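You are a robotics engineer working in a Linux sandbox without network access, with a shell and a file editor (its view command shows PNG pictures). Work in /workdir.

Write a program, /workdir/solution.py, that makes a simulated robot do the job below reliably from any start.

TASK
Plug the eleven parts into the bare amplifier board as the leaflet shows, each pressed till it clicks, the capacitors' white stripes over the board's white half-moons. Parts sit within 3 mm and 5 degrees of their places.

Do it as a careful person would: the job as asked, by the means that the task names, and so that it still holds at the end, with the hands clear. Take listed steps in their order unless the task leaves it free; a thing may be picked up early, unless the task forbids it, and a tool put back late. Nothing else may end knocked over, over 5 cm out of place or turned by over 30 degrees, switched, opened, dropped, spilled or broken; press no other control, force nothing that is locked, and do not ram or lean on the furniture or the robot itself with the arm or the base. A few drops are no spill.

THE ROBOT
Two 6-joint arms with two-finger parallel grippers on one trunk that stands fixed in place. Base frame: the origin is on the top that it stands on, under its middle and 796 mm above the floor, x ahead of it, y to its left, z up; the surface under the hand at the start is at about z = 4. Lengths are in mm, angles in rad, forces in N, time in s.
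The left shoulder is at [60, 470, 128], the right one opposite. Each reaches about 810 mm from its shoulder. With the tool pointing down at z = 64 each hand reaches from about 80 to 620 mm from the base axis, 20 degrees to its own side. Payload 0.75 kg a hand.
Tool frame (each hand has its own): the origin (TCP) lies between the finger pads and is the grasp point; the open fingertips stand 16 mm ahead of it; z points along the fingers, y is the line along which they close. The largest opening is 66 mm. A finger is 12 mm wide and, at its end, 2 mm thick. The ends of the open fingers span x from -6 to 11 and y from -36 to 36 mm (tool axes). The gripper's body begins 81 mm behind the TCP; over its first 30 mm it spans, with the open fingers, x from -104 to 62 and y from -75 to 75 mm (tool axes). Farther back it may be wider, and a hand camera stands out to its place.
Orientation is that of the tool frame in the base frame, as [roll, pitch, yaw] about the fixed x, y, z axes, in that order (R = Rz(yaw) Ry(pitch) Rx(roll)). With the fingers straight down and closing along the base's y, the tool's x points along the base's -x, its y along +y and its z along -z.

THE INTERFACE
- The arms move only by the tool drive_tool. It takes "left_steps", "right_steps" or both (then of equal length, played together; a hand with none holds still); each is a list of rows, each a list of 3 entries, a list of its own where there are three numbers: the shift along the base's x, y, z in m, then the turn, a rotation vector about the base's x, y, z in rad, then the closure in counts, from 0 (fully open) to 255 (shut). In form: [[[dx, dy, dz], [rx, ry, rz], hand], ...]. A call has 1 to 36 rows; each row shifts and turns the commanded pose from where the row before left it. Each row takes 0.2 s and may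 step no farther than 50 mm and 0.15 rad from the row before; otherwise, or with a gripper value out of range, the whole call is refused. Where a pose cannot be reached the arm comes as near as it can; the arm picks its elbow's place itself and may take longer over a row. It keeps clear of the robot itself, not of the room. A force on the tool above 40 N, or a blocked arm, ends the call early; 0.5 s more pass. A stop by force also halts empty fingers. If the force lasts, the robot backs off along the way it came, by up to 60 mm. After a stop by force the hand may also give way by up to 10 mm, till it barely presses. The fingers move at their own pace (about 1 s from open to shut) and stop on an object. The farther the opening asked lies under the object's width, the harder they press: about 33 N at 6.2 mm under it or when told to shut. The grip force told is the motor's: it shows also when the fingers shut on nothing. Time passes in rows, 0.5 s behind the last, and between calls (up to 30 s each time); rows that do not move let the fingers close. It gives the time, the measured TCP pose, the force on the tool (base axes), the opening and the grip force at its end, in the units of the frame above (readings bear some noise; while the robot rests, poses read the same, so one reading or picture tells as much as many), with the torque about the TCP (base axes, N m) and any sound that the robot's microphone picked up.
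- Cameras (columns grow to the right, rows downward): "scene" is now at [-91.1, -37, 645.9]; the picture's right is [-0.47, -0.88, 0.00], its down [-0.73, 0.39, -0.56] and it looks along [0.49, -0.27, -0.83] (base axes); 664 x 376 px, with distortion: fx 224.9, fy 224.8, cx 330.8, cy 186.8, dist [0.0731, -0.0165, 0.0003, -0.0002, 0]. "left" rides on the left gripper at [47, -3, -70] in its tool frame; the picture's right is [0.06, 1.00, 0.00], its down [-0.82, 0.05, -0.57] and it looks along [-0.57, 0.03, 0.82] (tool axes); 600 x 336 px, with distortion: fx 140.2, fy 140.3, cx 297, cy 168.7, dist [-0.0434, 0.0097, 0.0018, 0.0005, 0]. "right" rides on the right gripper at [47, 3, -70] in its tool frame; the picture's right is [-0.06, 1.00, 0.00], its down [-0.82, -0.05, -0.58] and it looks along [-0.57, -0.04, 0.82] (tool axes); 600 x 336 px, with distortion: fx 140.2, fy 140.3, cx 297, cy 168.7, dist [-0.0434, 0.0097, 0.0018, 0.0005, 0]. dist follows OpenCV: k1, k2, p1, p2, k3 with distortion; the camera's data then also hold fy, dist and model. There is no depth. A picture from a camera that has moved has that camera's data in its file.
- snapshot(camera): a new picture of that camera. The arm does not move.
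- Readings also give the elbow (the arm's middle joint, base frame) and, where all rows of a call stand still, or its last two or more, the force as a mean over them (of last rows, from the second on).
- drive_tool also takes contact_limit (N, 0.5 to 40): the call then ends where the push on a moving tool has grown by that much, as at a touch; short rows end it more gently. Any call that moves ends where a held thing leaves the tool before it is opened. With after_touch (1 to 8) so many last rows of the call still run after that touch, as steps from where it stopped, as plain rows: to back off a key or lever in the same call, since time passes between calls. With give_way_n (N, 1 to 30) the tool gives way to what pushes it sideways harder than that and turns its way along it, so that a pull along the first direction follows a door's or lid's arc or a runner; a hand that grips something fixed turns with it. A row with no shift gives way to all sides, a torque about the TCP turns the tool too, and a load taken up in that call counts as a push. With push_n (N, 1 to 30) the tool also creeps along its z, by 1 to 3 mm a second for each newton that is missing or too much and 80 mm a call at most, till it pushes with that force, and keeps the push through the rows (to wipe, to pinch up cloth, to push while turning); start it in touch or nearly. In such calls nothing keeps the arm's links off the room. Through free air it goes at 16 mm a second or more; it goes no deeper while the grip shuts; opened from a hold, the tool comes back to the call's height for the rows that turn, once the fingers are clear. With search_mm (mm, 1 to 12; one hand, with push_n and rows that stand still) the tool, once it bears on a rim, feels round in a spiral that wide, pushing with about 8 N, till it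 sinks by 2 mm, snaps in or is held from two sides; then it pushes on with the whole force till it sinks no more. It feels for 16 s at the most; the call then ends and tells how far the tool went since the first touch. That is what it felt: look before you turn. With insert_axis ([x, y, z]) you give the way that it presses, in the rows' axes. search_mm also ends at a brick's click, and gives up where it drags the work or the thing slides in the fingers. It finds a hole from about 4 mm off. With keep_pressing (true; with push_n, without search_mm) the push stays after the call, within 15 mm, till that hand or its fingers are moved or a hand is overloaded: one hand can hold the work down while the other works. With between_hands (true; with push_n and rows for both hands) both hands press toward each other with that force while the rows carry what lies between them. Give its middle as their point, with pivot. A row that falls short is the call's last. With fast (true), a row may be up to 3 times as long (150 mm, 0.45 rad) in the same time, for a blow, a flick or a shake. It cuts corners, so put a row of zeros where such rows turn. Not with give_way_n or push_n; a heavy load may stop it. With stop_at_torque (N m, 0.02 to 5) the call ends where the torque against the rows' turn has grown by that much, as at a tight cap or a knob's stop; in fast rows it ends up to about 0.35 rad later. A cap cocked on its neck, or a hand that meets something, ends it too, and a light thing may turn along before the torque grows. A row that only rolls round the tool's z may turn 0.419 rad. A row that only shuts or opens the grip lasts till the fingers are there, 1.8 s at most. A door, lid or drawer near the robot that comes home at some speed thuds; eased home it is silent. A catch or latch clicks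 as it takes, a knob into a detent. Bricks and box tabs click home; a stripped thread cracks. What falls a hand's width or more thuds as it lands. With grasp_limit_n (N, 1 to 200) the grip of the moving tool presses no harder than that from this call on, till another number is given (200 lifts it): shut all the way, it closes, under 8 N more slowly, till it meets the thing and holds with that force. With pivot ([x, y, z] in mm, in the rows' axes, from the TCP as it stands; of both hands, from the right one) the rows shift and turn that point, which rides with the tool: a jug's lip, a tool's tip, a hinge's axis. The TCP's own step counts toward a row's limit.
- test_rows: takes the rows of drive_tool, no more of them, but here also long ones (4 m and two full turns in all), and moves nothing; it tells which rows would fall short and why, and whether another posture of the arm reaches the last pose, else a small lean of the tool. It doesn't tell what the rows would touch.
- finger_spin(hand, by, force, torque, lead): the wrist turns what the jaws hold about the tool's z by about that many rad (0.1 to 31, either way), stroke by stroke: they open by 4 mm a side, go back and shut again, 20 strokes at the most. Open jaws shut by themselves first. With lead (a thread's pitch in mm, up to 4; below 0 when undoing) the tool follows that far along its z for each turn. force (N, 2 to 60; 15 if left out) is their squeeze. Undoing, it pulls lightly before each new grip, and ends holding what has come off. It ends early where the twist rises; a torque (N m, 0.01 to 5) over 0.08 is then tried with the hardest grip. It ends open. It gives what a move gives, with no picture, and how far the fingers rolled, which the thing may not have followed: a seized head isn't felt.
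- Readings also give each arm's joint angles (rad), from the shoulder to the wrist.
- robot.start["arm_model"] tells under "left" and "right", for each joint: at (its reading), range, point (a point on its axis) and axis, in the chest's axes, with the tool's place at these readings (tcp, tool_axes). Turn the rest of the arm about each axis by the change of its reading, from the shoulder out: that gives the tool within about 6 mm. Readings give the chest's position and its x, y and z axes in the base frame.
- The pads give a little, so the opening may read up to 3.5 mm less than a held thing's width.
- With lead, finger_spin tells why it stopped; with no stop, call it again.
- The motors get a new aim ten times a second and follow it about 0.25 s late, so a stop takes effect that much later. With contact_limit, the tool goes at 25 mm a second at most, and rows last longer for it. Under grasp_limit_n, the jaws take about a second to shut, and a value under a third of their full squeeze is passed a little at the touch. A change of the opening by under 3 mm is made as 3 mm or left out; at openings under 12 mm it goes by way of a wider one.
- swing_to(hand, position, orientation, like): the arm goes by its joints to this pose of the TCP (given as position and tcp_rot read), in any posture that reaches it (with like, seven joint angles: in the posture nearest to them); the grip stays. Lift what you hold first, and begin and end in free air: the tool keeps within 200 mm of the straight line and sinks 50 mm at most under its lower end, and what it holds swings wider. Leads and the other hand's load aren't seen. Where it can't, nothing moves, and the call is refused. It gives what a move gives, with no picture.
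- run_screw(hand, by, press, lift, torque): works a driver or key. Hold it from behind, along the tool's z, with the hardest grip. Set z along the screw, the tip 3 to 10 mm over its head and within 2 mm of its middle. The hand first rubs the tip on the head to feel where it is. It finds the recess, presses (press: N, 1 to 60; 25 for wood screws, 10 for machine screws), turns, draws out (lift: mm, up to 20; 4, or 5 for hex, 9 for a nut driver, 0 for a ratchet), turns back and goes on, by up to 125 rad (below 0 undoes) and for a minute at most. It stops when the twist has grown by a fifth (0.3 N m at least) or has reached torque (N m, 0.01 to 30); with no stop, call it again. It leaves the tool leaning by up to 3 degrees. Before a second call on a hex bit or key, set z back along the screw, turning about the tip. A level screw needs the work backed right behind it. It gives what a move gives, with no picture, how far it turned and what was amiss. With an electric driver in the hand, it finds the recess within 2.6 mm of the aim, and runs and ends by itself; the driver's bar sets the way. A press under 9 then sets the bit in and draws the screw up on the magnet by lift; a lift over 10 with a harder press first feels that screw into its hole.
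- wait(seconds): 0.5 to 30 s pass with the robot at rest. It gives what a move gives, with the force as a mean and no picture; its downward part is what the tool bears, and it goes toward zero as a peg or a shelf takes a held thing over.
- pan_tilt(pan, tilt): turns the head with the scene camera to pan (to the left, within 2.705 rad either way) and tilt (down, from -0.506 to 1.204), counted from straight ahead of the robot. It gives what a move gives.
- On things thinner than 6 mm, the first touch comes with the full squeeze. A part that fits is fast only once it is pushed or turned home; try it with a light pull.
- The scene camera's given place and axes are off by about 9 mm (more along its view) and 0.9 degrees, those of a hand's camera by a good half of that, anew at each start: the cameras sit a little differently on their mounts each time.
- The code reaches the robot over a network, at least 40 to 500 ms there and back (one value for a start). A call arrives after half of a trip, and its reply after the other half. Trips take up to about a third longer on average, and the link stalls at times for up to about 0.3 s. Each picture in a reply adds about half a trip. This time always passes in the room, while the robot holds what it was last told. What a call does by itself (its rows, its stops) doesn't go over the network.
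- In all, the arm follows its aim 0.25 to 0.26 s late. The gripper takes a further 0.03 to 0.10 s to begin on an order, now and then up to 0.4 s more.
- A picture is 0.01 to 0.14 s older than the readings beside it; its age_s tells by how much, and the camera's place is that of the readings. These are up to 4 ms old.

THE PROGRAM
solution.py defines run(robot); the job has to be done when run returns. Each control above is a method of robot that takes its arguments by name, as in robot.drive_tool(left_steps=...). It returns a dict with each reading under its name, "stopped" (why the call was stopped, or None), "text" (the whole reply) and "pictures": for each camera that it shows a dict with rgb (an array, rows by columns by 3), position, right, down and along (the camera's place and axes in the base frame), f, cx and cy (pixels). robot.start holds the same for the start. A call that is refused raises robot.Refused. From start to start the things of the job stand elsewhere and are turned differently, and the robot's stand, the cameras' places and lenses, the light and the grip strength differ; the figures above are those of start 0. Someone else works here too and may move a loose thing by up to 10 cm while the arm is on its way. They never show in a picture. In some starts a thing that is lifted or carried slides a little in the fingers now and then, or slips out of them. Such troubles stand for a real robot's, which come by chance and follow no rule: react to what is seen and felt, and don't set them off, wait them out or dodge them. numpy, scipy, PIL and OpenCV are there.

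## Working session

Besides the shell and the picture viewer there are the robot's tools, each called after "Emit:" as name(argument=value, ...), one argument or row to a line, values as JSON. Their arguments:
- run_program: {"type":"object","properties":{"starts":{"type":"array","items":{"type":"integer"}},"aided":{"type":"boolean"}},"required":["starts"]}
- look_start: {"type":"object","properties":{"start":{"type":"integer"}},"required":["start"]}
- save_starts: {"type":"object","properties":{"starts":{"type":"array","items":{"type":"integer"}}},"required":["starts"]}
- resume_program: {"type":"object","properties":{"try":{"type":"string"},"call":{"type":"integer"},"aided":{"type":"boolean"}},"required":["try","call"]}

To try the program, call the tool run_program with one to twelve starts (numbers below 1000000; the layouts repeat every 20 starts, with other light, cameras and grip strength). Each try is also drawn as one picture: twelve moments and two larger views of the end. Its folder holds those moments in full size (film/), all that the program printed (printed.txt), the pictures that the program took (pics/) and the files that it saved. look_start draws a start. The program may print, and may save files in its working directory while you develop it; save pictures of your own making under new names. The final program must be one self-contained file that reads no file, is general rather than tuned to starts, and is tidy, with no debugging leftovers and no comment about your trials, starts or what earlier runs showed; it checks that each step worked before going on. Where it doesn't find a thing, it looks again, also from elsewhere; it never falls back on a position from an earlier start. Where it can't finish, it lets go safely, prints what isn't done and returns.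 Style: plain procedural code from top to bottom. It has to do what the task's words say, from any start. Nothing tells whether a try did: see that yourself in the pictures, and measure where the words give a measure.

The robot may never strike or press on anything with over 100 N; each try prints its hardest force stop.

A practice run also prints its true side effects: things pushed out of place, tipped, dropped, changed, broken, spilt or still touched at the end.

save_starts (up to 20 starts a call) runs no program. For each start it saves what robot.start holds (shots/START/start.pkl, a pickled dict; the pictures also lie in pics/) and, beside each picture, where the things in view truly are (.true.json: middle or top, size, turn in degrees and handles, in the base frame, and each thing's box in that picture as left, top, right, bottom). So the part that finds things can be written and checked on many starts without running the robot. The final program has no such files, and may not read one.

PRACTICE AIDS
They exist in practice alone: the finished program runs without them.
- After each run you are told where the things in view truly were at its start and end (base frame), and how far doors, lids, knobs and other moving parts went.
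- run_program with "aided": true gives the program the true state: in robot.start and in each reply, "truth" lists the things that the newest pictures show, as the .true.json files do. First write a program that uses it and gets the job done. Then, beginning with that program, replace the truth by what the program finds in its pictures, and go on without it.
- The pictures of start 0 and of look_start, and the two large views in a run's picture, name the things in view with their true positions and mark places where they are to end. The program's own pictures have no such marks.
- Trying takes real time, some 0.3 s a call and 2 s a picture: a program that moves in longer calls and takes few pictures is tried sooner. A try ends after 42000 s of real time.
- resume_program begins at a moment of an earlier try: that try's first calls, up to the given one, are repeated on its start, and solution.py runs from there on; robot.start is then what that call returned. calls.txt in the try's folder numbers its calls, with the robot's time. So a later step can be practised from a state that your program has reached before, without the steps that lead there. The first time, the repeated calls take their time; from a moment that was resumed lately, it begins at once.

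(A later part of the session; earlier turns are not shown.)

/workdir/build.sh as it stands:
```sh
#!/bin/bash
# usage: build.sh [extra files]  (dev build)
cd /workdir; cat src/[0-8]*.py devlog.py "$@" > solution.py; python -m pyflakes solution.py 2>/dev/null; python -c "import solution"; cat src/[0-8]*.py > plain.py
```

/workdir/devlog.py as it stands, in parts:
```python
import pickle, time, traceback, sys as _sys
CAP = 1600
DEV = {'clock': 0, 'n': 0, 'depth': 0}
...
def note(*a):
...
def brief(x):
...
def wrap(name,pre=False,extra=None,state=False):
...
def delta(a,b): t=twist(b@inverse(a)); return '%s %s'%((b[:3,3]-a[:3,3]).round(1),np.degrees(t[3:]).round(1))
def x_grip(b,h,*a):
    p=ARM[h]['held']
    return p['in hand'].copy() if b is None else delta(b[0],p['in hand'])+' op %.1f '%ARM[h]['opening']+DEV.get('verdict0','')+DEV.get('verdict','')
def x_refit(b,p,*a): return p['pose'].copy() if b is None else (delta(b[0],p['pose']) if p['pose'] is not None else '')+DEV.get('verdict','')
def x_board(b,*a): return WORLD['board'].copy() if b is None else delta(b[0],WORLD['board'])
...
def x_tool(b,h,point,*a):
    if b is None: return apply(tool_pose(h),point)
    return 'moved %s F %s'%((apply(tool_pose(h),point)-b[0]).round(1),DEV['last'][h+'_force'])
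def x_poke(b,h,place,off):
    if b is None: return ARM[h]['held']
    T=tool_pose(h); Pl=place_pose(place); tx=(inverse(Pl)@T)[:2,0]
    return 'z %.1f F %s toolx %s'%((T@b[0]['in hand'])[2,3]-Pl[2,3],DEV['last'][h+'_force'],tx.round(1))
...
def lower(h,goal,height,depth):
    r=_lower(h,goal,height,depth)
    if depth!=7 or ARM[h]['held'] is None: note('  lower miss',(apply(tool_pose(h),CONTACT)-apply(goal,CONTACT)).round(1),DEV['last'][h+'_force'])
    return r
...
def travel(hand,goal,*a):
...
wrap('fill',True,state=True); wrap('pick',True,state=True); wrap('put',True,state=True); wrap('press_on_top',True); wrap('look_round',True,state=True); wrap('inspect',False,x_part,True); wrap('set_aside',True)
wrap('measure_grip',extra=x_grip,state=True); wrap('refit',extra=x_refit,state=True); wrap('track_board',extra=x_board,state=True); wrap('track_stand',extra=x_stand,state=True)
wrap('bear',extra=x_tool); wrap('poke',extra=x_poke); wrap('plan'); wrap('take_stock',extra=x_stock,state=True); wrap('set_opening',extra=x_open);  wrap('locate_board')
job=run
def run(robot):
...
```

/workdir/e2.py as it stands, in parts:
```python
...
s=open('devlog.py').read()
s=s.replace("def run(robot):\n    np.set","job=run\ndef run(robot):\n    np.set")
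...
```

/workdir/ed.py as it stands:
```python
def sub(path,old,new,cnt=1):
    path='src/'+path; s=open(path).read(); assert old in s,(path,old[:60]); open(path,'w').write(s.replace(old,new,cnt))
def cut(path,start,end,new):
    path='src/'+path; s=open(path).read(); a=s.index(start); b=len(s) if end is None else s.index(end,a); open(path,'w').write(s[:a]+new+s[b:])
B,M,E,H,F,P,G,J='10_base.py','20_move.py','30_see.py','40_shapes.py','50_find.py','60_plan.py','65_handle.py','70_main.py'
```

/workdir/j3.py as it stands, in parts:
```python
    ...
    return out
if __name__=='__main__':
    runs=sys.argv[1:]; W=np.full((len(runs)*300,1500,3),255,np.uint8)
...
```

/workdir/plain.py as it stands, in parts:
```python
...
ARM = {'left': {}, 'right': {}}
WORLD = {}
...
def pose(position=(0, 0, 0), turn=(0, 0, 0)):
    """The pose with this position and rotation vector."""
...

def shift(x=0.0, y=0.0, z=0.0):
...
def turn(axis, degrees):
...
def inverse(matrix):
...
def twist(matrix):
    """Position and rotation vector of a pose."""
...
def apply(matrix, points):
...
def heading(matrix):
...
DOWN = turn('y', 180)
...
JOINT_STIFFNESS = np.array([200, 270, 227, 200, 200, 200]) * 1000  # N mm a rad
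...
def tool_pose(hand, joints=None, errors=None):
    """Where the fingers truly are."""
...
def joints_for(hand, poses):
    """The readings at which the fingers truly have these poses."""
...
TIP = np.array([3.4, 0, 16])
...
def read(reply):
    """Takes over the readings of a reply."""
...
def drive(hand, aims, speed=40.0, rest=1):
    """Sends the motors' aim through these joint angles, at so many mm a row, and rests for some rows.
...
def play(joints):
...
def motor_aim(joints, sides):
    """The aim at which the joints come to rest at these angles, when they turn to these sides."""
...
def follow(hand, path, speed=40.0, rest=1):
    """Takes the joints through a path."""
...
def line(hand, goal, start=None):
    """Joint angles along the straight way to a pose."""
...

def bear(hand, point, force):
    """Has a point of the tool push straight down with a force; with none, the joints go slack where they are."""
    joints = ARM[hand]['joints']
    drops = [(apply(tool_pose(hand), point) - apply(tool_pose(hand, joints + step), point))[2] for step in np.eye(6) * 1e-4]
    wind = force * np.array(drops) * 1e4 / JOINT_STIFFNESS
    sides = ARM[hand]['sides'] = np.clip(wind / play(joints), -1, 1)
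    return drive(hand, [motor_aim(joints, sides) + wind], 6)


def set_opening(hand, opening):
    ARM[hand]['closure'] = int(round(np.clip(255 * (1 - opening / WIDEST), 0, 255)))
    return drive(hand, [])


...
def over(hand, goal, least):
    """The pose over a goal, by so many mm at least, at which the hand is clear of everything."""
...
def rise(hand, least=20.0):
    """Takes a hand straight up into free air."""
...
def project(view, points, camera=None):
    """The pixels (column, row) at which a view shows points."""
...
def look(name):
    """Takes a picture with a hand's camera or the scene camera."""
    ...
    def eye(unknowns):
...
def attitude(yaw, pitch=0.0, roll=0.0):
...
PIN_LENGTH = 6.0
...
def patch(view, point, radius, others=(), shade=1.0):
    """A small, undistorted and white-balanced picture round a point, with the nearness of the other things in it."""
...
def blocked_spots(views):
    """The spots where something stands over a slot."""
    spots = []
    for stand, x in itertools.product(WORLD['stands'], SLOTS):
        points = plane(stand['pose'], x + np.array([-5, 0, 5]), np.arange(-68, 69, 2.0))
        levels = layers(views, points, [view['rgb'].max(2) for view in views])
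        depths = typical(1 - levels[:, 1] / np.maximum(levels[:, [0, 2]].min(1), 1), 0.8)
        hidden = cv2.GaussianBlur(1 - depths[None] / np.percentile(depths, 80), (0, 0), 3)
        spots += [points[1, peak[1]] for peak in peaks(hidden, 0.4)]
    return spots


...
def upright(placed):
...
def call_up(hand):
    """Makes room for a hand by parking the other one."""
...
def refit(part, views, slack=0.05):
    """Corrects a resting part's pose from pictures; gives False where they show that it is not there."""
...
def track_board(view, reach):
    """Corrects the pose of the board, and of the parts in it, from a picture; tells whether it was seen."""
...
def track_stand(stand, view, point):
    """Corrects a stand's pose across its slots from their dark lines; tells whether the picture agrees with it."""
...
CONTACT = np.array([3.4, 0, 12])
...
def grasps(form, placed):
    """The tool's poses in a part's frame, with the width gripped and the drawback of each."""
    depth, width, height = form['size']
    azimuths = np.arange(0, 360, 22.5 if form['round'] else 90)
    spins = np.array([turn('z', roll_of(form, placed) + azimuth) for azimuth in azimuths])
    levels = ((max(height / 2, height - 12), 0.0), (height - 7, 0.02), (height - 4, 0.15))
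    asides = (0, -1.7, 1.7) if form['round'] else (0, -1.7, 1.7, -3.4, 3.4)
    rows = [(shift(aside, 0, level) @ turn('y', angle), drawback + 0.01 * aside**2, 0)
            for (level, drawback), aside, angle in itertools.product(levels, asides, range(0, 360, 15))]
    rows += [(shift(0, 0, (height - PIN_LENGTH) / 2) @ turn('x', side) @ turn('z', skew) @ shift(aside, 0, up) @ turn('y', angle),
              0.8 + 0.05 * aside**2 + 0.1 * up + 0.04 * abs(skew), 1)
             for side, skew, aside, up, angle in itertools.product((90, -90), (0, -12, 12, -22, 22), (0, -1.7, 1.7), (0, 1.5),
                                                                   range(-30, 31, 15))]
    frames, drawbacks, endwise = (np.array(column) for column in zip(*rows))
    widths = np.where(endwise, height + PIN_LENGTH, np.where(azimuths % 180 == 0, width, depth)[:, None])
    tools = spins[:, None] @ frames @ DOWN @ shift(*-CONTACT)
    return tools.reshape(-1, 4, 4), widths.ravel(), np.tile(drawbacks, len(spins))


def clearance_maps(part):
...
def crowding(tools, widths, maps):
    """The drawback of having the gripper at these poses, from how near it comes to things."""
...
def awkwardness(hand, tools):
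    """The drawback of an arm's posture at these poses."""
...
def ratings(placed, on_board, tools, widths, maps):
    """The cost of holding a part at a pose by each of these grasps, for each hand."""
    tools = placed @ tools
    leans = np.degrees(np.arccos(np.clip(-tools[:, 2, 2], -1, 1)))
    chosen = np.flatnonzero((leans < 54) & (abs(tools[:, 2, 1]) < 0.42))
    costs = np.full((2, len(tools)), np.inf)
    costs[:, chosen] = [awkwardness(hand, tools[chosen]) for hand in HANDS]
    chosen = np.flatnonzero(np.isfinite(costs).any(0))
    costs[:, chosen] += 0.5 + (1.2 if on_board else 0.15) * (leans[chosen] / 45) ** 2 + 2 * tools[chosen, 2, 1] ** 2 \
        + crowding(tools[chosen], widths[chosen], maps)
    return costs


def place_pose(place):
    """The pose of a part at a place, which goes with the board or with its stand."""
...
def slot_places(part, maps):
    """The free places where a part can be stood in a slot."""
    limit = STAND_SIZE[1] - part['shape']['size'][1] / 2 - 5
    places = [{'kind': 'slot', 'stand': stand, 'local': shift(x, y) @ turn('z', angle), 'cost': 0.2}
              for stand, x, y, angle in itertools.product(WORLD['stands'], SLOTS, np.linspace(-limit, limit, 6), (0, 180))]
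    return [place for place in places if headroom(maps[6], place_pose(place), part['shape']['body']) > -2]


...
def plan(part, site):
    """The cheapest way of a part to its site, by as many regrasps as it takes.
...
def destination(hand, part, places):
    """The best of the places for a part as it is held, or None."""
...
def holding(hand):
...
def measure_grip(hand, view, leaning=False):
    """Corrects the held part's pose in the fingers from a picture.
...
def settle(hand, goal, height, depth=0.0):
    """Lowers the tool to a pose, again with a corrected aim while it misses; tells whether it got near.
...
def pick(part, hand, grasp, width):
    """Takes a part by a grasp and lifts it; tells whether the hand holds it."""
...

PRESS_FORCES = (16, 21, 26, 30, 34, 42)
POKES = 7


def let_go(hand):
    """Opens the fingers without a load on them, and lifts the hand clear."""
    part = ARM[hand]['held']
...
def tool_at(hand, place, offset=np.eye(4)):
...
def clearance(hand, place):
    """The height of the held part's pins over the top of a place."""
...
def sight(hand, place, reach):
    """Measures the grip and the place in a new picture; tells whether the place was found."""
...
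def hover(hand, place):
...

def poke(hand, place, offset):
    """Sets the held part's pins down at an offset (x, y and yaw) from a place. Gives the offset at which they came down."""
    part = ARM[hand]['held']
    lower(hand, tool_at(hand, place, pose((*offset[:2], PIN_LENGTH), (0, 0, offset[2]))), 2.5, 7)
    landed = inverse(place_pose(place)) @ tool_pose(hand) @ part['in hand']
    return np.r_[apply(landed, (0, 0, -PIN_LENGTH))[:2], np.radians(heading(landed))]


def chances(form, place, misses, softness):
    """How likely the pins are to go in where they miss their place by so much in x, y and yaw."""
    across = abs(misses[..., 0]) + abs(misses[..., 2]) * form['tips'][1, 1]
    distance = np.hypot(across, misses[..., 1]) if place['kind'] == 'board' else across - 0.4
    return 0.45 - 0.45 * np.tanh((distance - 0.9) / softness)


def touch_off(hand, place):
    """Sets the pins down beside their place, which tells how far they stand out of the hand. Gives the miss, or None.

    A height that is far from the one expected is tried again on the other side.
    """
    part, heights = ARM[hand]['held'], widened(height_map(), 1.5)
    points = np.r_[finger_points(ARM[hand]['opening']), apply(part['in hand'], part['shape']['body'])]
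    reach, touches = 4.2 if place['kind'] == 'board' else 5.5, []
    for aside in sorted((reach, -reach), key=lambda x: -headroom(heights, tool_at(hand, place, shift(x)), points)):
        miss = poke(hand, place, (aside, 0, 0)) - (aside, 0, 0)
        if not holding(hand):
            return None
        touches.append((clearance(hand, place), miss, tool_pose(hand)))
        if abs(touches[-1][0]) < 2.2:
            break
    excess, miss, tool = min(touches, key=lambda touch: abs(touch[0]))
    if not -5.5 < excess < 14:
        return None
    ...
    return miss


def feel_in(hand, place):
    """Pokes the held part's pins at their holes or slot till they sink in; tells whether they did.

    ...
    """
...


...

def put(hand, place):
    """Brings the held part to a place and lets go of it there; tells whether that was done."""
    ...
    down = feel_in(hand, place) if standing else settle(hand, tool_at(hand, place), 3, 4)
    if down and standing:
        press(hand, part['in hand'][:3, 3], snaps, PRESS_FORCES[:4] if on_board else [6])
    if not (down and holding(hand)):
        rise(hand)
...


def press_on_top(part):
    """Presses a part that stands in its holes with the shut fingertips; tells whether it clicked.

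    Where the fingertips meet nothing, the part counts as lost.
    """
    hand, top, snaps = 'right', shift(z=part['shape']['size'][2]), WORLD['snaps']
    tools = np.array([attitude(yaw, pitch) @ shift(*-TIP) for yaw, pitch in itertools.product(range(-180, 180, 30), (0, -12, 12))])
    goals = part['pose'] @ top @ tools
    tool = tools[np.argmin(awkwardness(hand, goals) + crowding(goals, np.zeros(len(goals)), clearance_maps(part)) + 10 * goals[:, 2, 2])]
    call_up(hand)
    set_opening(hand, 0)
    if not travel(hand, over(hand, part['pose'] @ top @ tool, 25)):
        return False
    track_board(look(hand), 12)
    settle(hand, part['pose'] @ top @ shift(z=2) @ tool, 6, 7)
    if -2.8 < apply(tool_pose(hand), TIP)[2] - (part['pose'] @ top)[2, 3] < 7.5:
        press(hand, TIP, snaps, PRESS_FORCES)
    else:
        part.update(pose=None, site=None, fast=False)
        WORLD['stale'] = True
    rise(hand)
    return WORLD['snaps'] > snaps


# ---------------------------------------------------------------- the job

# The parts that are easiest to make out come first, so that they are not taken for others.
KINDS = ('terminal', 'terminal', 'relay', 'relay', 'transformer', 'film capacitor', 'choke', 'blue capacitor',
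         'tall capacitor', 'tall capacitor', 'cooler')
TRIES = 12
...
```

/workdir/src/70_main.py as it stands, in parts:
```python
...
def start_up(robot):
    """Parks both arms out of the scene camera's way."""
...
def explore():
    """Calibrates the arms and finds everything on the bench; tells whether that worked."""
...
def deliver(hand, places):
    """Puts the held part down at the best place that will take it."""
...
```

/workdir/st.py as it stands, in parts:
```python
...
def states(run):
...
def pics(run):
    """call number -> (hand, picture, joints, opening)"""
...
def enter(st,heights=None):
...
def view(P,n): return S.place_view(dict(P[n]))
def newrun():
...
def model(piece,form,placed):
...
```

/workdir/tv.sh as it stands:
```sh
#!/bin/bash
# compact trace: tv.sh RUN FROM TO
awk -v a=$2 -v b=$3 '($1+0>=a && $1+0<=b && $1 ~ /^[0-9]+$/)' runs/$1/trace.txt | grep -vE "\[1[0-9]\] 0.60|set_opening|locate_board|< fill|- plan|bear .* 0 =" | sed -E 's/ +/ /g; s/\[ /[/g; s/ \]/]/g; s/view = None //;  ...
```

```bash
cd /workdir && cat > k1.py <<'EOF'
import sys
from st import *
# k1.py run n1 n2 ... : in-hand crops with the model after measure_grip at these calls
def crops(run,ns):
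    P=pics(run); St=states(run); out=[]; newrun()
    for n in ns:
        k=next(i for i,s in enumerate(St) if s[0]=='measure_grip' and s[1]>=n); enter(St[k]); n=St[k][1]
        v=view(P,n); h=v['hand']; S.measure_grip(h,v); part=S.ARM[h]['held']; f=part['shape']
        pc=S.patch(dict(v,camera=S.ARM[h]['eye']),S.apply(part['in hand'],f['middle']),np.linalg.norm(f['size'])/2+8)
        im,o=model(pc,f,part['in hand']); t=np.vstack([cv2.resize(im,(300,300)),cv2.resize(o,(300,300))]); cv2.putText(t,f'{run[9:]}:{n}',(3,15),0,.5,(255,0,0),1); out.append(t)
    return out
if __name__=='__main__':
    out=[]
    for a in sys.argv[1:]:
        r,ns=a.split(':'); out+=crops(r,[int(x) for x in ns.split(',')])
    cv2.imwrite('k1.png',np.hstack(out)[...,::-1])
EOF
python k1.py 012_start63:366,372,490,622 012_start73:312
```

```text
(no output)
```

View /workdir/k1.png

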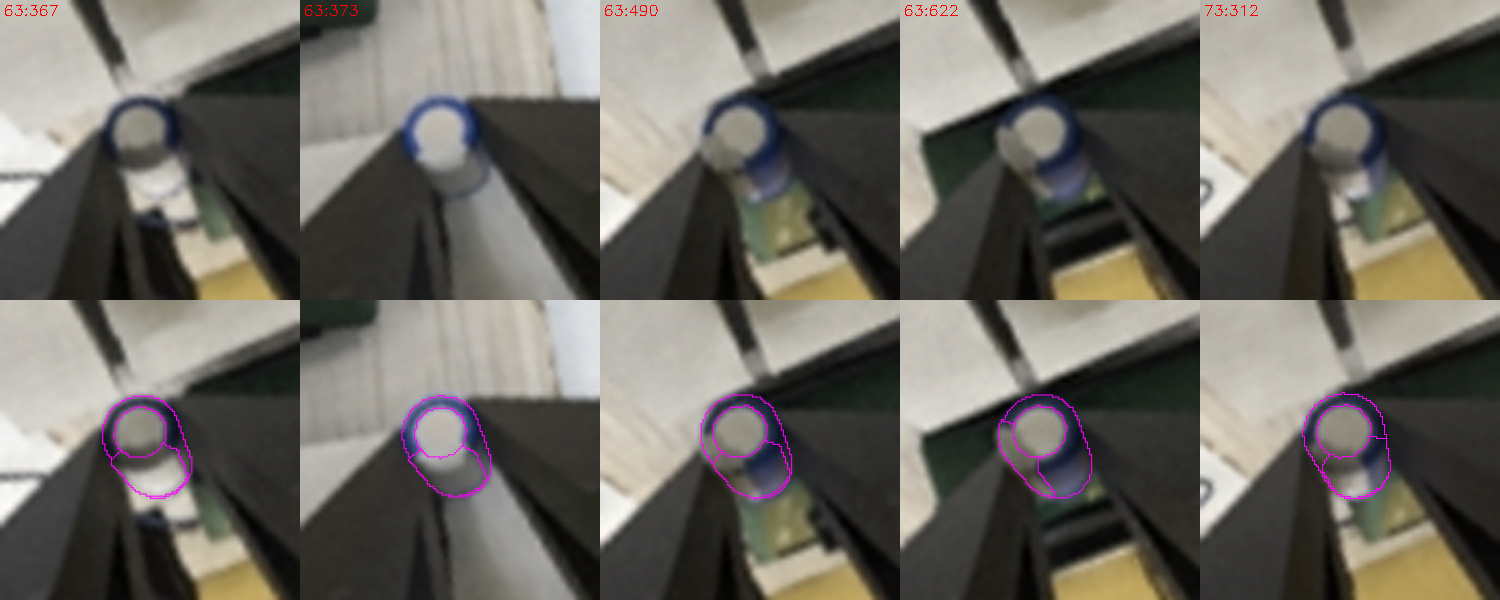

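```bash
cd /workdir && cat > pk.sh <<'EOF'
#!/bin/bash
# pk.sh RUN FROM TO : pokes and grip changes
awk -v a=$2 -v b=$3 '($1+0>=a && $1+0<=b && $1 ~ /^[0-9]+$/)' runs/$1/trace.txt | grep -E "> pick|> put|poke|measure_grip|track_stand|lower miss|bear|refit|snap" | sed -E 's/ +/ /g; s/\[ /[/g; s/ \]/]/g; s/([0-9])\. /\1 /g; s/([0-9])\.\]/\1]/g; s/-0 /0 /g; s/-0\]/0]/g; s/^[0-9]+ [0-9.]+ (- )?//; s/poke.* = \[([^]]*)\] z ([-0-9.]+) F \[[^,]*,[^,]*, ([-0-9]+).*toolx (.*)/p(\1)\2\/\3/; s/measure_grip .* None (\[[^]]*\]) (\[[^]]*\]).*/g\1\2/; s/track_stand.* (True|False) (\[[^]]*\]).*/st\1\2/; s/lower miss (\[[^]]*\]).*/m\1/; s/bear .*\] ([0-9]+) = .*moved (\[[^]]*\]) F (.*)/B\1\2/; s/refit.*(True|False) (\[[^]]*\]) (\[[^]]*\]).*/r\2\3/; s/^> /\n> /; s/ ?!! .*snap.*/SNAP/' | tr '\n' ' ' | sed 's/ > /\n> /g'; echo
EOF
chmod +x pk.sh; ./pk.sh 012_start63 358 405; ./pk.sh 012_start63 612 635;  ./pk.sh 012_start73 303 355; ./pk.sh 012_start67 401 460
```

```text
> pick blue @T[322 -453.3 21.7]/89/0 right T[3.1 -12.2 24.1]/135/104 13.00 r[-0.5 -0.7 -0.2][0.3 0.2 -0.9] r[0.3 -1.5 0.3][-1 -0.2 -0.4] m[-0.5 1.2 0.3] g[0.1 -0.1 -0.1][0.5 0 -0.5] 
> put right slotT[321.8 -462.4 15.8]/0/179 g[0.1 0 -0.1][-1.1 0 1] stTrue[-0.2 0 0] p(5.64 0.83 0)3.9/17 g[-0.6 0 -0.6][-1.9 0 1.8] stTrue[0 0 0] p(-1.26 0.82 0.01)5.7/26 p(-1.17 -0.6 0.01)5.8/21 p(-0.08 0.75 0)5.6/24 p(0.01 0.4 0.01)5.6/24 p(1.48 -0.45 -0.01)5.4/24 p(-2.52 -1.1 -0.01)5.7/22 p(-0.18 0.11 0)5.4/28 g[0.1 0 0.1][-0.4 0 0.5] 
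> put right slotT[321.8 -437 15.8]/0/179 g[0 0 0][-0.7 0 0.7] stFalse[0 0 0] 
> put right slotT[322.1 -411.6 15.8]/0/179 g[0 0 0][-0.7 0 0.7] stTrue[11.6 -0.1 0] p(4.43 0.97 0.01)5.5/20 g[-0.1 0.1 -0.1][0.1 0 -0.1] stTrue[1.4 0 0] p(-1.65 1.76 0.01)5.1/20 p(0.53 1.19 0)5.7/24 p(0.35 0.39 0)5.7/21 p(-1.35 0.79 0)5.6/20 p(2.85 -0.14 0)5.4/22 p(-0.7 0.77 -0.02)5.6/20 p(1.86 0.37 -0.01)5.7/20 g[-1.1 0 -1.3][1.2 -6.2 -1.1] 
> put right slotT[336.8 -463.5 15.8]/0/-178 g[0.2 0 0.2][1.2 0 -1.3] stFalse[0 0 0] m[-2.7 1.1 -2.5] 

> pick blue @T[365.2 -463.2 21.7]/91/16 right T[12.4 -1.9 17.1]/135/171 13.00 r[-0.2 -1.4 0][-0.4 0.6 -0.8] r[0 -0.7 -0.1][0.1 0.3 -0.3] m[-0.2 -0.1 0.8] g[-0.6 0 0.6][1.8 0 -1.9] 
> put right slotT[325.4 -63.3 15.8]/0/178 g[-0.6 0 0.6][0.9 0 -0.8] stTrue[-1.2 0 0] p(5.09 -0.25 0)2.1/6 p(-5.13 0.33 0)2.4/4 g[-1 0 -1][-0.1 0 0.2] stTrue[0 0 0] p(-0.03 -0.39 0)0.1/4 B6[0 0 -0.1] B0[0 -0.2 0.1] 

> pick blue @T[330.9 -410.4 21.8]/90/0 right T[-0.8 -12.6 21.1]/135/86 13.00 r[0.2 -1.2 0][-0.4 -0.7 0.5] r[0.1 -0.3 0][-0.4 -0.5 -0.2] m[-0.4 0.5 0.2] g[-0.9 0.1 1][-1 0 1] 
> put right boardT[358.9 -200.7 25.1]/0/0 g[0 -0.2 0][-0.4 0 0.3] p(4.84 1.35 0)2.7/6 p(-2.28 0.37 -0.01)2.7/8 g[-0.9 -0.1 -1][-0.4 0 0.4] p(1.38 1.71 -0.01)5.7/15 p(0.78 1.1 -0.01)5.6/14 p(0.65 0.3 0)5.9/15 p(0.5 0.6 -0.01)5.8/11 p(-0.19 -0.29 0.01)5.5/12 p(0.16 0.5 0)5.6/14 p(-0.35 -0.44 0)5.5/12 g[0.1 0 0.1][-0.7 0 0.7] 
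> put right slotT[330.9 -417.5 15.9]/0/-179 g[-0.1 0.1 -0.1][-1.3 0 1.3] stTrue[5.7 0 0] p(-5.74 1.07 0.01)5.5/21 g[-0.1 0 -0.1][-0.4 0 0.4] stTrue[0.2 0 0] p(0.01 0.24 0)6.0/20 p(-0.1 0.88 0.01)6.1/21 p(1.57 0 -0.01)6.2/18 p(-1.64 -0.89 0.02)5.8/19 p(-0.15 -0.42 -0.02)6.0/18 p(-2.95 -1.37 -0.01)6.3/18 p(1.79 -1.46 0)6.1/18 g[0 0 0][-0.5 0 0.5] 
> put right boardT[359.3 -200.5 25.4]/0/0 g[0.1 -0.1 0.1][-0.8 0 0.7] p(5.09 1.9 0)5.9/11 g[0 0 0][-0.8 0 0.8] p(-1.59 1.02 0)6.3/17 p(0.98 0.99 -0.01)6.2/13 p(2.03 -0.15 -0.01)6.2/15 p(1.44 -0.89 -0.01)6.2/16 p(0.95 0.2 0)5.0/9 B21[-0.3 -0.2 -1.5] 

> pick tall @T[385.4 -2 15.8]/0/4 right T[0 3.4 31]/180/-90 18.00 r[-2.5 -0.4 0.1][0 0 -3.4] r[0.1 -0.2 0][0 0 -1.4] m[0.6 -0.5 -0.3] g[-0.1 0 0][0 0 0] 
> put right boardT[391.9 -180 26.1]/0/0 g[0 -0.1 0][0 0 0] p(4.36 0.49 -0.01)7.0/18 g[-0.8 -0.1 0][0 0 0] p(0.49 1.06 0)5.7/14 p(0.63 -0.85 -0.01)5.9/18 p(-0.13 0.59 0.01)5.8/17 p(-0.02 -0.56 -0.01)5.5/18 p(-1.15 0.95 0)5.8/18 p(-0.99 -1.29 0.01)5.5/20 p(-1.31 0.47 0)5.6/19 g[-1 0 0][0 0 0] 
> put right boardT[393.1 -180.3 23.9]/0/0 g[0.2 0 0][0 0 0] p(4.15 0.41 0)4.3/15 g[1.2 0 0][0 0 0] p(-0.13 -0.69 -0.01)6.0/17 p(-0.15 -0.04 0)5.9/15 p(-0.17 0.81 -0.01)5.9/17 p(0.14 -0.09 -0.02)5.9/14 p(0.93 0.09 -0.01)5.7/18 p(-1.81 1.18 -0.01)5.5/17 p(-1.61 0.17 -0.01)5.5/18 g[3 0 -0.2][0 8.4 0] 
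> put right boardT[392.1 -179.6 25.4]/0/0 g[-0.1 0 0][0 0 0] p(4.77 0.97 0)5.5/16 g[0.1 0 0][0 0 0] p(0.37 -0.4 -0.01)4.8/16 B21[-0.4 -0.2 -0.3] p(-0.03 0.11 0)4.3/15 B21[-0.3 -2.6 -1.9] B16[-0.1 -0.1 -0.2] B21[0.2 0 -0.3] B26[-0.4 -4.3 -6.1] B30[0.1 -0.2 -2.6] B0[0 0.1 -0.1] 
```

```bash
cd /workdir
cat > k2.py <<'EOF'
from st import *
import sys,glob
rows=[]
for run in sorted(r[5:] for r in glob.glob('runs/012_*')):
    P=pics(run); St=states(run); newrun(); last=None
    for i,s in enumerate(St):
        if s[0]=='pick': first=0
        if s[0]!='measure_grip': continue
        first+=1
        if first>2: continue
        enter(s); v=view(P,s[1]); h=v['hand']; part=S.ARM[h]['held']
        if part['shape']['kind'] not in S.STRIPED or not part['straight']: continue
        part['straight']=False; a=part['in hand'].copy()
        for _ in range(3): S.measure_grip(h,v)
        d=np.degrees(S.twist(S.inverse(a)@part['in hand'])[5])
        if first==1: rows.append([run[9:],s[1],part['shape']['kind'][:4],h[0],round(S.heading(S.inverse(a))),round(d,1)])
        else: rows[-1].append(round(d,1))
for r in sorted(rows,key=lambda r:(r[2],r[4])): print(*r)
EOF
time python k2.py
```

```text
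77 254 blue r 64 -4.2 -3.6
62 225 blue r 89 3.1 4.3
72 218 blue r 93 -1.2 4.4
60 440 tall r -132 3.7 3.0
61 338 tall r -132 4.0 3.9
72 315 tall r -132 3.0 2.9
63 712 tall r -94 3.3 3.7
68 522 tall r -92 0.8 2.7
67 411 tall r -91 3.8 5.7
68 543 tall r -88 -3.9 0.7
61 318 tall r -49 -3.7 -4.9
73 571 tall r -49 -3.8 -4.5
77 357 tall r -49 -3.3 -3.6
65 376 tall r -48 -2.7 6.9
72 295 tall r -48 -2.1 -2.9
73 591 tall r -48 -2.5 -4.1
60 418 tall r -47 -2.6 -3.9
67 389 tall r -47 -4.3 -5.9
62 315 tall r -46 -2.1 -2.6
real	0m24.449s
user	0m23.398s
sys	0m0.817s
```

```bash
cd /workdir && ./tv.sh 012_start62 460 700 | grep -E "inspect|plan|take_stock|TOP|press_on|miss" | cut -c1-130 | head -12; grep -A2 -E "take_stock" runs/012_start62/trace.txt | tail -9 | cut -c1-100;  grep -E "plan" runs/012_start62/trace.txt | tail -2 | cut -c1-130; echo; grep -A2 -E "take_stock" runs/012_start67/trace.txt | tail -12 | cut -c1-100; grep -E "plan" runs/012_start67/trace.txt | tail -2 | cut -c1-130; grep -B6 "> look_round" runs/012_start63/trace.txt | head -7 | cut -c1-150;  grep -B4 "> look_round" runs/012_start68/trace.txt | head -5 | cut -c1-150; ./tv.sh 012_start65 294 304 | cut -c1-150
```

```text
475 1182.8 > press_on_top tall @T[391.3 -137.2 25.]/0/0
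481 1193.9 lower miss [-0.1 1.6 -7.4] [0.5, 0.9, 2.5]
482 1198.5 lower miss [-1. -1.4 -7.4] [-0.2, 0.4, 2.4]
483 1203.2 lower miss [-1.1 0.2 -6.6] [0.8, 0.1, 2.1]
484 1205.1 < press_on_top = False 
531 1296.4 - take_stock [13] = None 
551 1405.1 - inspect tall @None = None tall @None merit 0.41
596 1523.2 - take_stock [14] = None 
391  954.3   < look_round = None 
--
531 1296.4    - take_stock [13] = None 
           tall @T[376.5 -15.4   9.9]/85/107 0.86
531 1296.4   < look_round = None 
--
596 1523.2    - take_stock [14] = None 
           tall @None 0.41
596 1523.2   < look_round = None 
419 1060.8   - plan tall @T[ 324.9 -248.3   23.9]/89/179 10 = plan(2.65 right w18) 
440 1104.3   - plan tall @T[ 323.6 -370.6   15.5]/0/-177 10 = plan(1.04 right w18) 

--
518 1090.5    - take_stock [13] = None 
           tall @None 1.23
518 1090.5   < look_round = None 
--
566 1199.6    - take_stock [13] = None 
           tall @T[ 160.8 -430.7    9.7]/89/-135? 0.87
566 1199.6   < look_round = None 
--
634 1418.8    - take_stock [13] = None 
           tall @T[ 391.3 -182.6   35.2]/81/57? 1.08
634 1418.8   < look_round = None 
378  799.2   - plan tall @T[ 380.3 -295.1   16. ]/0/-173 9 = plan(1.04 right w18) 
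401  848.3   - plan tall @T[385.4  -2.   15.8]/0/4 10 = plan(1.11 right w18) 
286  587.9    - bear right [ 3.4  0.  12. ] 0 = True moved [-0.  -0.1  0.1] F [0.1, 0.8, -5.8]
287  588.9    - set_opening right 26.80 = True op 26.6
288  590.8   < put = True 
288  590.8  < fill = True 
288  590.8  > fill 6
300  630.7   - inspect blue @None = None blue @None merit 0.74
300  630.7   > look_round
 94  221.0   < put = True 
 94  221.0  < fill = True 
 94  221.0  > fill 1
 94  221.0   - plan termi@T[305.8 -89.9  10.5]/91/38 1 = plan(inf left w24) 
 94  221.0   > look_round
294 601.9 < put = True 
294 601.9 > fill 8
294 601.9 > pick trans@T[383.6 150.6 15.8]/0/0 left T[-9.8 0 27.7]/165/0 30.00
299 616.7 - refit trans@T[383.6 150.9 15.7]/0/0 [view] = True [0 0.3 -0.1] [0 0 0.] g2.34 m0.81 n941
301 618.2 - refit trans@T[383.6 150.8 15.8]/0/0 [view] = True [0 -0.1 0.1] [0 -0.1 -0.1] g3.12 m0.27 n1198
302 621.8 lower miss [-0.4 0.2 -0.6] [0.0, 0.2, 1.9]
304 625.0 !! left None stopped in row 5 (left hand): the held thing left the tool; the commanded pose is now the measured one 
304 625.0 < pick = False 
304 625.0 > look_round
```

```bash
cd /workdir && cat > k3.py <<'EOF'
from st import *
import sys
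# k3.py run:n ... : picture with stand outlines/parts as believed just before that call
out=[]
for a in sys.argv[1:]:
    run,ns=a.split(':'); P=pics(run); St=states(run); newrun()
    for n in map(int,ns.split(',')):
        n=min(k for k in P if k>=n); enter([s for s in St if s[1]<=n][-1]); v=view(P,n)
        im=cv2.resize(v['rgb'],None,fx=2,fy=2,interpolation=cv2.INTER_CUBIC)
        for st in S.WORLD['stands']:
            for x in (-58,-30,30,58):
                pts=S.apply(st['pose'],[(x,y,0) for y in range(-75,76,15)]); ok=S.apply(S.inverse(v['camera']),pts)[:,2]>10
                for p in S.project(v,pts[ok]): cv2.circle(im,(int(p[0]*2+1),int(p[1]*2+1)),2,(255,0,0),-1)
        im=im[:560,300:900].copy(); cv2.putText(im,f'{run[9:]}:{n}',(3,18),0,.7,(255,0,0),2); out.append(cv2.resize(im,(480,448)))
cv2.imwrite('k3.png',np.hstack(out)[...,::-1])
EOF
python k3.py 012_start63:370,387 012_start62:470
```

```text
(no output)
```

View /workdir/k3.png

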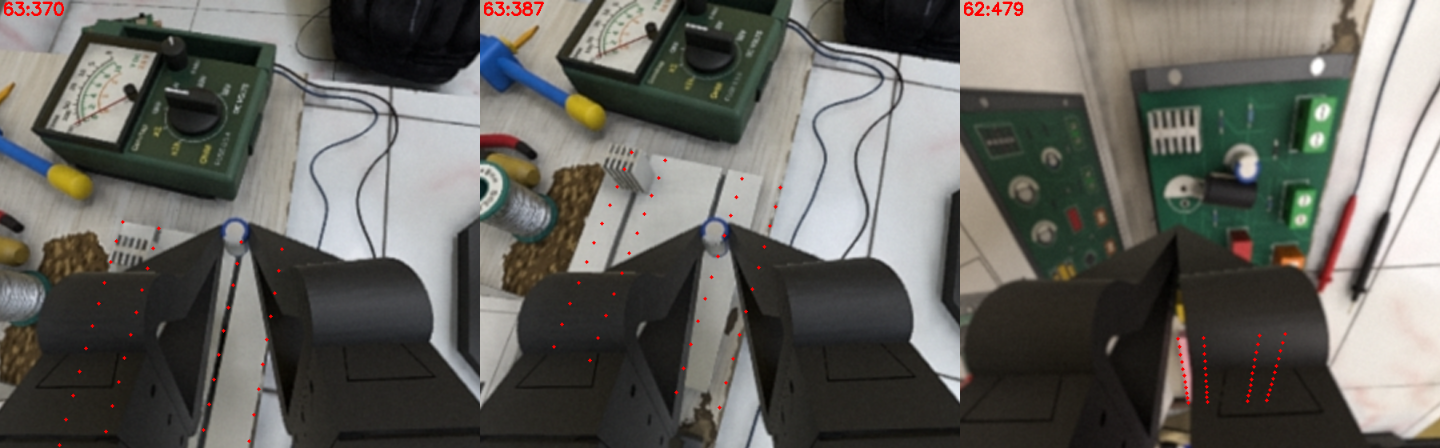

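```bash
cd /workdir && cp -r src src_012 && cat > e3.py <<'EOF'
from ed import *
cut(M,"def bear(","def set_opening(",'''def bear(hand, point, force, twisted=0.0):
    """Has a point of the tool push straight down with a force, twisted about the vertical by so many degrees.

    With no force the joints go slack where they are.
    """
    tool, joints = tool_pose(hand), ARM[hand]['joints']
    spot = apply(tool, point)
    if twisted:
        joints = joints + joints_for(hand, shift(*spot) @ turn('z', twisted) @ shift(*-spot) @ tool) - joints_for(hand, tool)
    heights = np.array([apply(tool_pose(hand, joints + step), point)[2] for step in np.eye(7, 6) * 1e-4])
    wind = force * (heights[6] - heights[:6]) * 1e4 / JOINT_STIFFNESS
    sides = ARM[hand]['sides'] = np.clip(wind / play(joints), -1, 1)
    return drive(hand, [motor_aim(joints, sides) + wind], 6)


''')
sub(P,"levels = ((max(height / 2, height - 12), 0.0), (height - 7, 0.02), (height - 4, 0.15))",
      "levels = [(level, 0.02 * max(level - 10, 0) + 0.1 * (level > height - 5)) for level in np.linspace(min(height / 2, 10), height - 4, 3)]")
sub(P,"(1.2 if on_board else 0.15)","(2.5 if on_board else 0.15)")
sub(P,"@ turn('z', angle), 'cost': 0.2}","@ turn('z', angle), 'cost': 0.2 + abs(y) / 600}")
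sub(F,"depths[None] / np.percentile(depths, 80)","depths[None] / max(np.percentile(depths, 80), 0.05)")
sub(G,'''PRESS_FORCES = (16, 21, 26, 30, 34, 42)
POKES = 7''','''POKES = 7
POKE_FORCE = 10
# Pins that stick at the mouth of their holes get these pushes, each with a twist in degrees.
WRIGGLES = ((14, 0), (15, 2), (15, -2), (16, 4), (16, -4), (17, 6.5), (17, -6.5), (21, 0))
PRESS_FORCES = (16, 21, 26, 30, 34, 42)''')
cut(G,"def poke(","def chances(",'''def push(hand, place, force, twisted=0.0):
    """Pushes the held part down; gives how far it sank."""
    part, before = ARM[hand]['held'], clearance(hand, place)
    bear(hand, part['in hand'][:3, 3], force, twisted)
    return before - clearance(hand, place) if holding(hand) else 0.0


def poke(hand, place, offset, height=2.5):
    """Sets the held part's pins down at an offset (x, y and yaw) from a place. Gives the offset at which they came down."""
    part = ARM[hand]['held']
    lower(hand, tool_at(hand, place, pose((*offset[:2], PIN_LENGTH), (0, 0, offset[2]))), height, 1)
    landed = inverse(place_pose(place)) @ tool_pose(hand) @ part['in hand']
    if holding(hand):
        push(hand, place, POKE_FORCE)
    return np.r_[apply(landed, (0, 0, -PIN_LENGTH))[:2], np.radians(heading(landed))]


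''')
sub(G,'''        miss = poke(hand, place, (aside, 0, 0)) - (aside, 0, 0)
        if not holding(hand):''','''        miss = poke(hand, place, (aside, 0, 0), 4) - (aside, 0, 0)
        for _ in range(3):
            if not holding(hand) or clearance(hand, place) > -1.3 or push(hand, place, POKE_FORCE) < 0.7:
                break
        if not holding(hand):''')
cut(G,"def feel_in(","def put(",'''def wriggle(hand, place, rim):
    """Works pins that have caught their holes further in; tells whether they went in."""
    snaps, angle = WORLD['snaps'], 0
    for force, twisted in WRIGGLES:
        sank, angle = push(hand, place, force, twisted - angle), twisted
        while holding(hand) and WORLD['snaps'] == snaps and sank > 0.5 and clearance(hand, place) > rim - 2.8:
            sank = push(hand, place, force)
        if not holding(hand) or clearance(hand, place) < rim - 2.8:
            break
    return holding(hand) and clearance(hand, place) < rim - 2.2


def feel_in(hand, place):
    """Pokes the held part's pins at their holes or slot till they sink in; tells whether they did.

    Each poke goes where the holes most likely are, given the spots at which the pins have met the rim.
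    """
    part, snaps, on_board = ARM[hand]['held'], WORLD['snaps'], place['kind'] == 'board'
    miss = touch_off(hand, place)
    if miss is None or WORLD['snaps'] > snaps:
        return WORLD['snaps'] > snaps
    sight(hand, place, 3)
    rims, correction = [0.0], -0.5 * miss
    spreads = 0.5 if on_board else 1.2, 0.5, 0.04 if part['shape']['round'] and not part['straight'] else 0.01
    spots = np.random.default_rng(0).standard_t(3, (1500, 3)) * spreads
    weights = np.ones(len(spots))
    for _ in range(POKES):
        target = spots[np.argmax(chances(part['shape'], place, spots[:300, None] - spots, 0.7) @ weights)]
        landed = poke(hand, place, target + correction)
        if not holding(hand):
            return False
        sunk = np.median(rims) - clearance(hand, place)
        if sunk > (2.8 if on_board else 1.6) or (on_board and sunk > 0.55 and wriggle(hand, place, np.median(rims))):
            return True
        if not holding(hand):
            return False
        rims += [clearance(hand, place)] * (sunk < 0.55)
        weights *= 1 - chances(part['shape'], place, landed - spots, 0.3) * (1 if sunk < 0.55 else 0.5)
        correction += (target - landed) * max(1 / (len(rims) + 1), 0.2)
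    return False


def press(hand, point, forces, lowest):
    """Pushes a point of the tool down till there is a click, harder each time that it stalls, but not under a level."""
    snaps = WORLD['snaps']
    for force in forces:
        for _ in range(4):
            before = apply(tool_pose(hand), point)[2]
            if WORLD['snaps'] > snaps or before < lowest or not bear(hand, point, force):
                return
            if before - apply(tool_pose(hand), point)[2] < 0.6:
                break


''')
sub(G,'''    if down and standing:
        press(hand, part['in hand'][:3, 3], snaps, PRESS_FORCES[:4] if on_board else [6])
''','''    if down and standing and WORLD['snaps'] == snaps:
        press(hand, part['in hand'][:3, 3], PRESS_FORCES[:4] if on_board else [7], place_pose(place)[2, 3] - 1.5)
''')
cut(G,"def press_on_top(",None,'''def press_on_top(part):
    """Presses a part that stands in its holes with the fingertips; tells whether it clicked.

    Where the fingertips meet nothing, the part counts as lost.
    """
    hand, top, snaps = 'right', shift(z=part['shape']['size'][2]), WORLD['snaps']
    tools = np.array([attitude(yaw, pitch) @ shift(*-TIP) for yaw, pitch in itertools.product(range(-180, 180, 30), (0, -12, 12))])
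    goals = part['pose'] @ top @ tools
    tool = tools[np.argmin(awkwardness(hand, goals) + crowding(goals, np.zeros(len(goals)), clearance_maps(part)) + 10 * goals[:, 2, 2])]
    call_up(hand)
    set_opening(hand, 4)
    if not travel(hand, over(hand, part['pose'] @ top @ tool, 25)):
        return False
    track_board(look(hand), 12)
    seated = part['pose'] @ top
    settle(hand, shift(z=7) @ seated @ tool, 3)
    for level in (3.5, 1, -1.5, -4):
        follow(hand, line(hand, shift(z=level) @ seated @ tool), 4.5)
        height = apply(tool_pose(hand), TIP)[2] - seated[2, 3]
        if height > level + 1.3:
            break
    if -2.5 < height < 8:
        press(hand, TIP, PRESS_FORCES, seated[2, 3] - 2.5)
    else:
        part.update(pose=None, site=None, fast=False)
        WORLD['stale'] = True
    rise(hand)
    return WORLD['snaps'] > snaps
''')
s=open('devlog.py').read()
s=s.replace("def x_poke(b,h,place,off):","def x_poke(b,h,place,off,*a):")
s=s.replace("if depth!=7 or ARM[h]['held'] is None:","if depth!=1 or ARM[h]['held'] is None:")
s=s.replace("wrap('bear',extra=x_tool);","wrap('bear',extra=x_tool); wrap('wriggle');")
s=s.replace("return 'moved %s F %s'%((apply(tool_pose(h),point)-b[0]).round(1),DEV['last'][h+'_force'])","return 'moved %s F %s yaw %.1f'%((apply(tool_pose(h),point)-b[0]).round(1),DEV['last'][h+'_force'],heading(tool_pose(h)))")
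open('devlog.py','w').write(s)
EOF
python e3.py && cat > exp5.py <<'EOF'


def truth(word,near):
    tr=DEV['last'].get('truth'); things=tr if isinstance(tr,list) else (tr or {}).get('things',[])
    c=[t for t in things if word in str(t.get('name',''))]
    if not c: return str(tr)[:300]
    t=min(c,key=lambda t:np.linalg.norm(np.array(t.get('middle',t.get('top')))-near))
    return {k:t[k] for k in t if k in('middle','turn','turned','turn_deg','size')} or str(t)[:300]
def kind(k): return [p for p in WORLD['parts'] if p['shape']['kind']==k and p['pose'] is not None and upright(p['pose']) and not p['fast']]
def job(robot):
    start_up(robot); assert explore()
    rng=np.random.default_rng(int(abs(robot.start['right_position'][0]*10+robot.start['left_position'][1]*77)))
    h='right'
    # caps with yaw errors
    for k,site in (('tall capacitor',9),('blue capacitor',6),('tall capacitor',10)):
        ps=sorted(kind(k),key=lambda p:p['pose'][1,3])
        if not ps: continue
        part=ps[0]; way=plan(part,site)
        if way['hand']!=h or not pick(part,h,way['grasp'],way['width']): continue
        measure_grip(h,look(h)); place=destination(h,part,way['places'])
        if site==9 and place['kind']=='board':
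            hover(h,place); sight(h,place,12); miss=touch_off(h,place); sight(h,place,3); off=np.r_[-0.5*miss[:2],0]
            for a in (0,3,-3,6,-6,1.5,-1.5):
                off[2]=np.radians(a); landed=poke(h,place,off); z1=clearance(h,place); push(h,place,POKE_FORCE)
                now=inverse(place_pose(place))@tool_pose(h)@part['in hand']
                note('SWEEP',a,landed.round(2),'z %.1f %.1f'%(z1,clearance(h,place)),'now',apply(now,(0,0,-6))[:2].round(1),round(heading(now),1))
                off[:2]+=0.3*((apply(now,(0,0,-6))[:2] if z1<-.6 else 0)-landed[:2])
                if clearance(h,place)<-2.8: break
            rise(h); look(h); note('TRUTH held',truth('tall',tool_pose(h)[:3,3]),'believed',brief(tool_pose(h)@part['in hand']))
        err=rng.choice([0,3,-3,6,-6]); note('INJECT',k,err); part['in hand']=part['in hand']@turn('z',err)
        deliver(h,way['places'])
        if part['site']==site and not part['fast']: part['fast']=press_on_top(part)
        note('RESULT',k,err,part['fast'])
    part=kind('choke')[0]
    for az in rng.permutation([157.5,180,90,135,-22.5,0])[:5]:
        grasp=turn('z',az+180)@shift(0,0,9.5)@DOWN@shift(*-CONTACT)
        if not np.isfinite(awkwardness(h,(part['pose']@grasp)[None])[0]): continue
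        if not pick(part,h,grasp,16.0): continue
        look(h); note('CHOKE held az',az,truth('choke',tool_pose(h)[:3,3]),'believed',brief(tool_pose(h)@part['in hand']))
        stand=min(WORLD['stands'],key=lambda s:s['pose'][1,3])
        put(h,{'kind':'slot','stand':stand,'local':shift(30,0),'cost':0,'remaining':0})
        look(h); note('CHOKE down',truth('choke',tool_pose(h)[:3,3]),'believed',brief(part['pose']),'stand',brief(stand['pose']))
EOF
cat shots/0/pics/*left*.true.json | head -c 500; sed -i 's/^CAP = 1600/CAP = 800/' devlog.py; ./build.sh exp5.py
```

```text
{"time_s": 0.0, "things": [{"name": "bare amplifier board in its holder", "centre": [357.0, -105.0, 16.0], "size": [192.0, 122.0, 23.0], "yaw": -90.0, "tilt": 0, "foot_top_z": [4.0, 27.0], "box": [158, 68, 276, 144]}, {"name": "yellow transformer", "centre": [387.0, 145.0, 25.0], "size": [30.0, 24.0, 30.0], "yaw": -90.0, "tilt": 0, "foot_top_z": [10.0, 40.0], "box": [345, 126, 366, 141]}, {"name": "tall black striped capacitor", "centre": [387.0, -255.0, 29.0], "size": [18.0, 18.0, 37.0], "yaw":
```

```bash
cd /workdir && python - <<'EOF'
s=open('exp5.py').read()
a=s.index('def truth('); b=s.index('def kind(')
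s=s[:a]+s[b:]
s=s.replace("truth('tall',tool_pose(h)[:3,3])","truth(part,tool_pose(h)@part['in hand'])").replace("truth('choke',tool_pose(h)[:3,3]),'believed',brief(tool","truth(part,tool_pose(h)@part['in hand']),'believed',brief(tool").replace("truth('choke',tool_pose(h)[:3,3])","truth(part,part['pose'])")
open('exp5.py','w').write(s)
s=open('devlog.py').read()
s=s.replace("def x_grip(b,h,*a):","""WORDS={'terminal':'terminal','relay':'relay','film capacitor':'film','choke':'choke','blue capacitor':'short blue','tall capacitor':'tall','cooler':'cooling','transformer':'transformer'}
def truth(part,T):
    try:
        tr=DEV['last'].get('truth')
        if not tr: return ''
        things=tr if isinstance(tr,list) else tr['things']
        for t in things:
            if 'bare amp' in t['name']: DEV['off']=np.array(t['centre'])+(0,0,9)-WORLD['board'][:3,3]
        mid=apply(T,(0,0,(part['shape']['size'][2]-6)/2))+DEV.get('off',0)
        c=[t for t in things if WORDS[part['shape']['kind']] in t['name']]
        if not c: return 'TR none'
        t=min(c,key=lambda t:np.linalg.norm(np.array(t['centre'])-mid))
        return 'TR d%s yaw %.0f (%.0f) tilt %s/%.0f'%((np.array(t['centre'])-mid).round(1),(t['yaw']+90-heading(T)+90)%180-90,t['yaw'],t['tilt'],np.degrees(np.arccos(np.clip(T[2,2],-1,1))))
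    except Exception as e: return 'TRERR '+repr(e)+str(tr)[:200]
def x_grip(b,h,*a):""")
s=s.replace("+DEV.get('verdict0','')+DEV.get('verdict','')","+DEV.get('verdict','')+' '+truth(p,tool_pose(h)@p['in hand'])")
s=s.replace("if p['pose'] is not None else '')+DEV.get('verdict','')","+truth(p,p['pose']) if p['pose'] is not None else '')+DEV.get('verdict','')")
open('devlog.py','w').write(s)
EOF
./build.sh exp5.py
```

```text
(no output)
```

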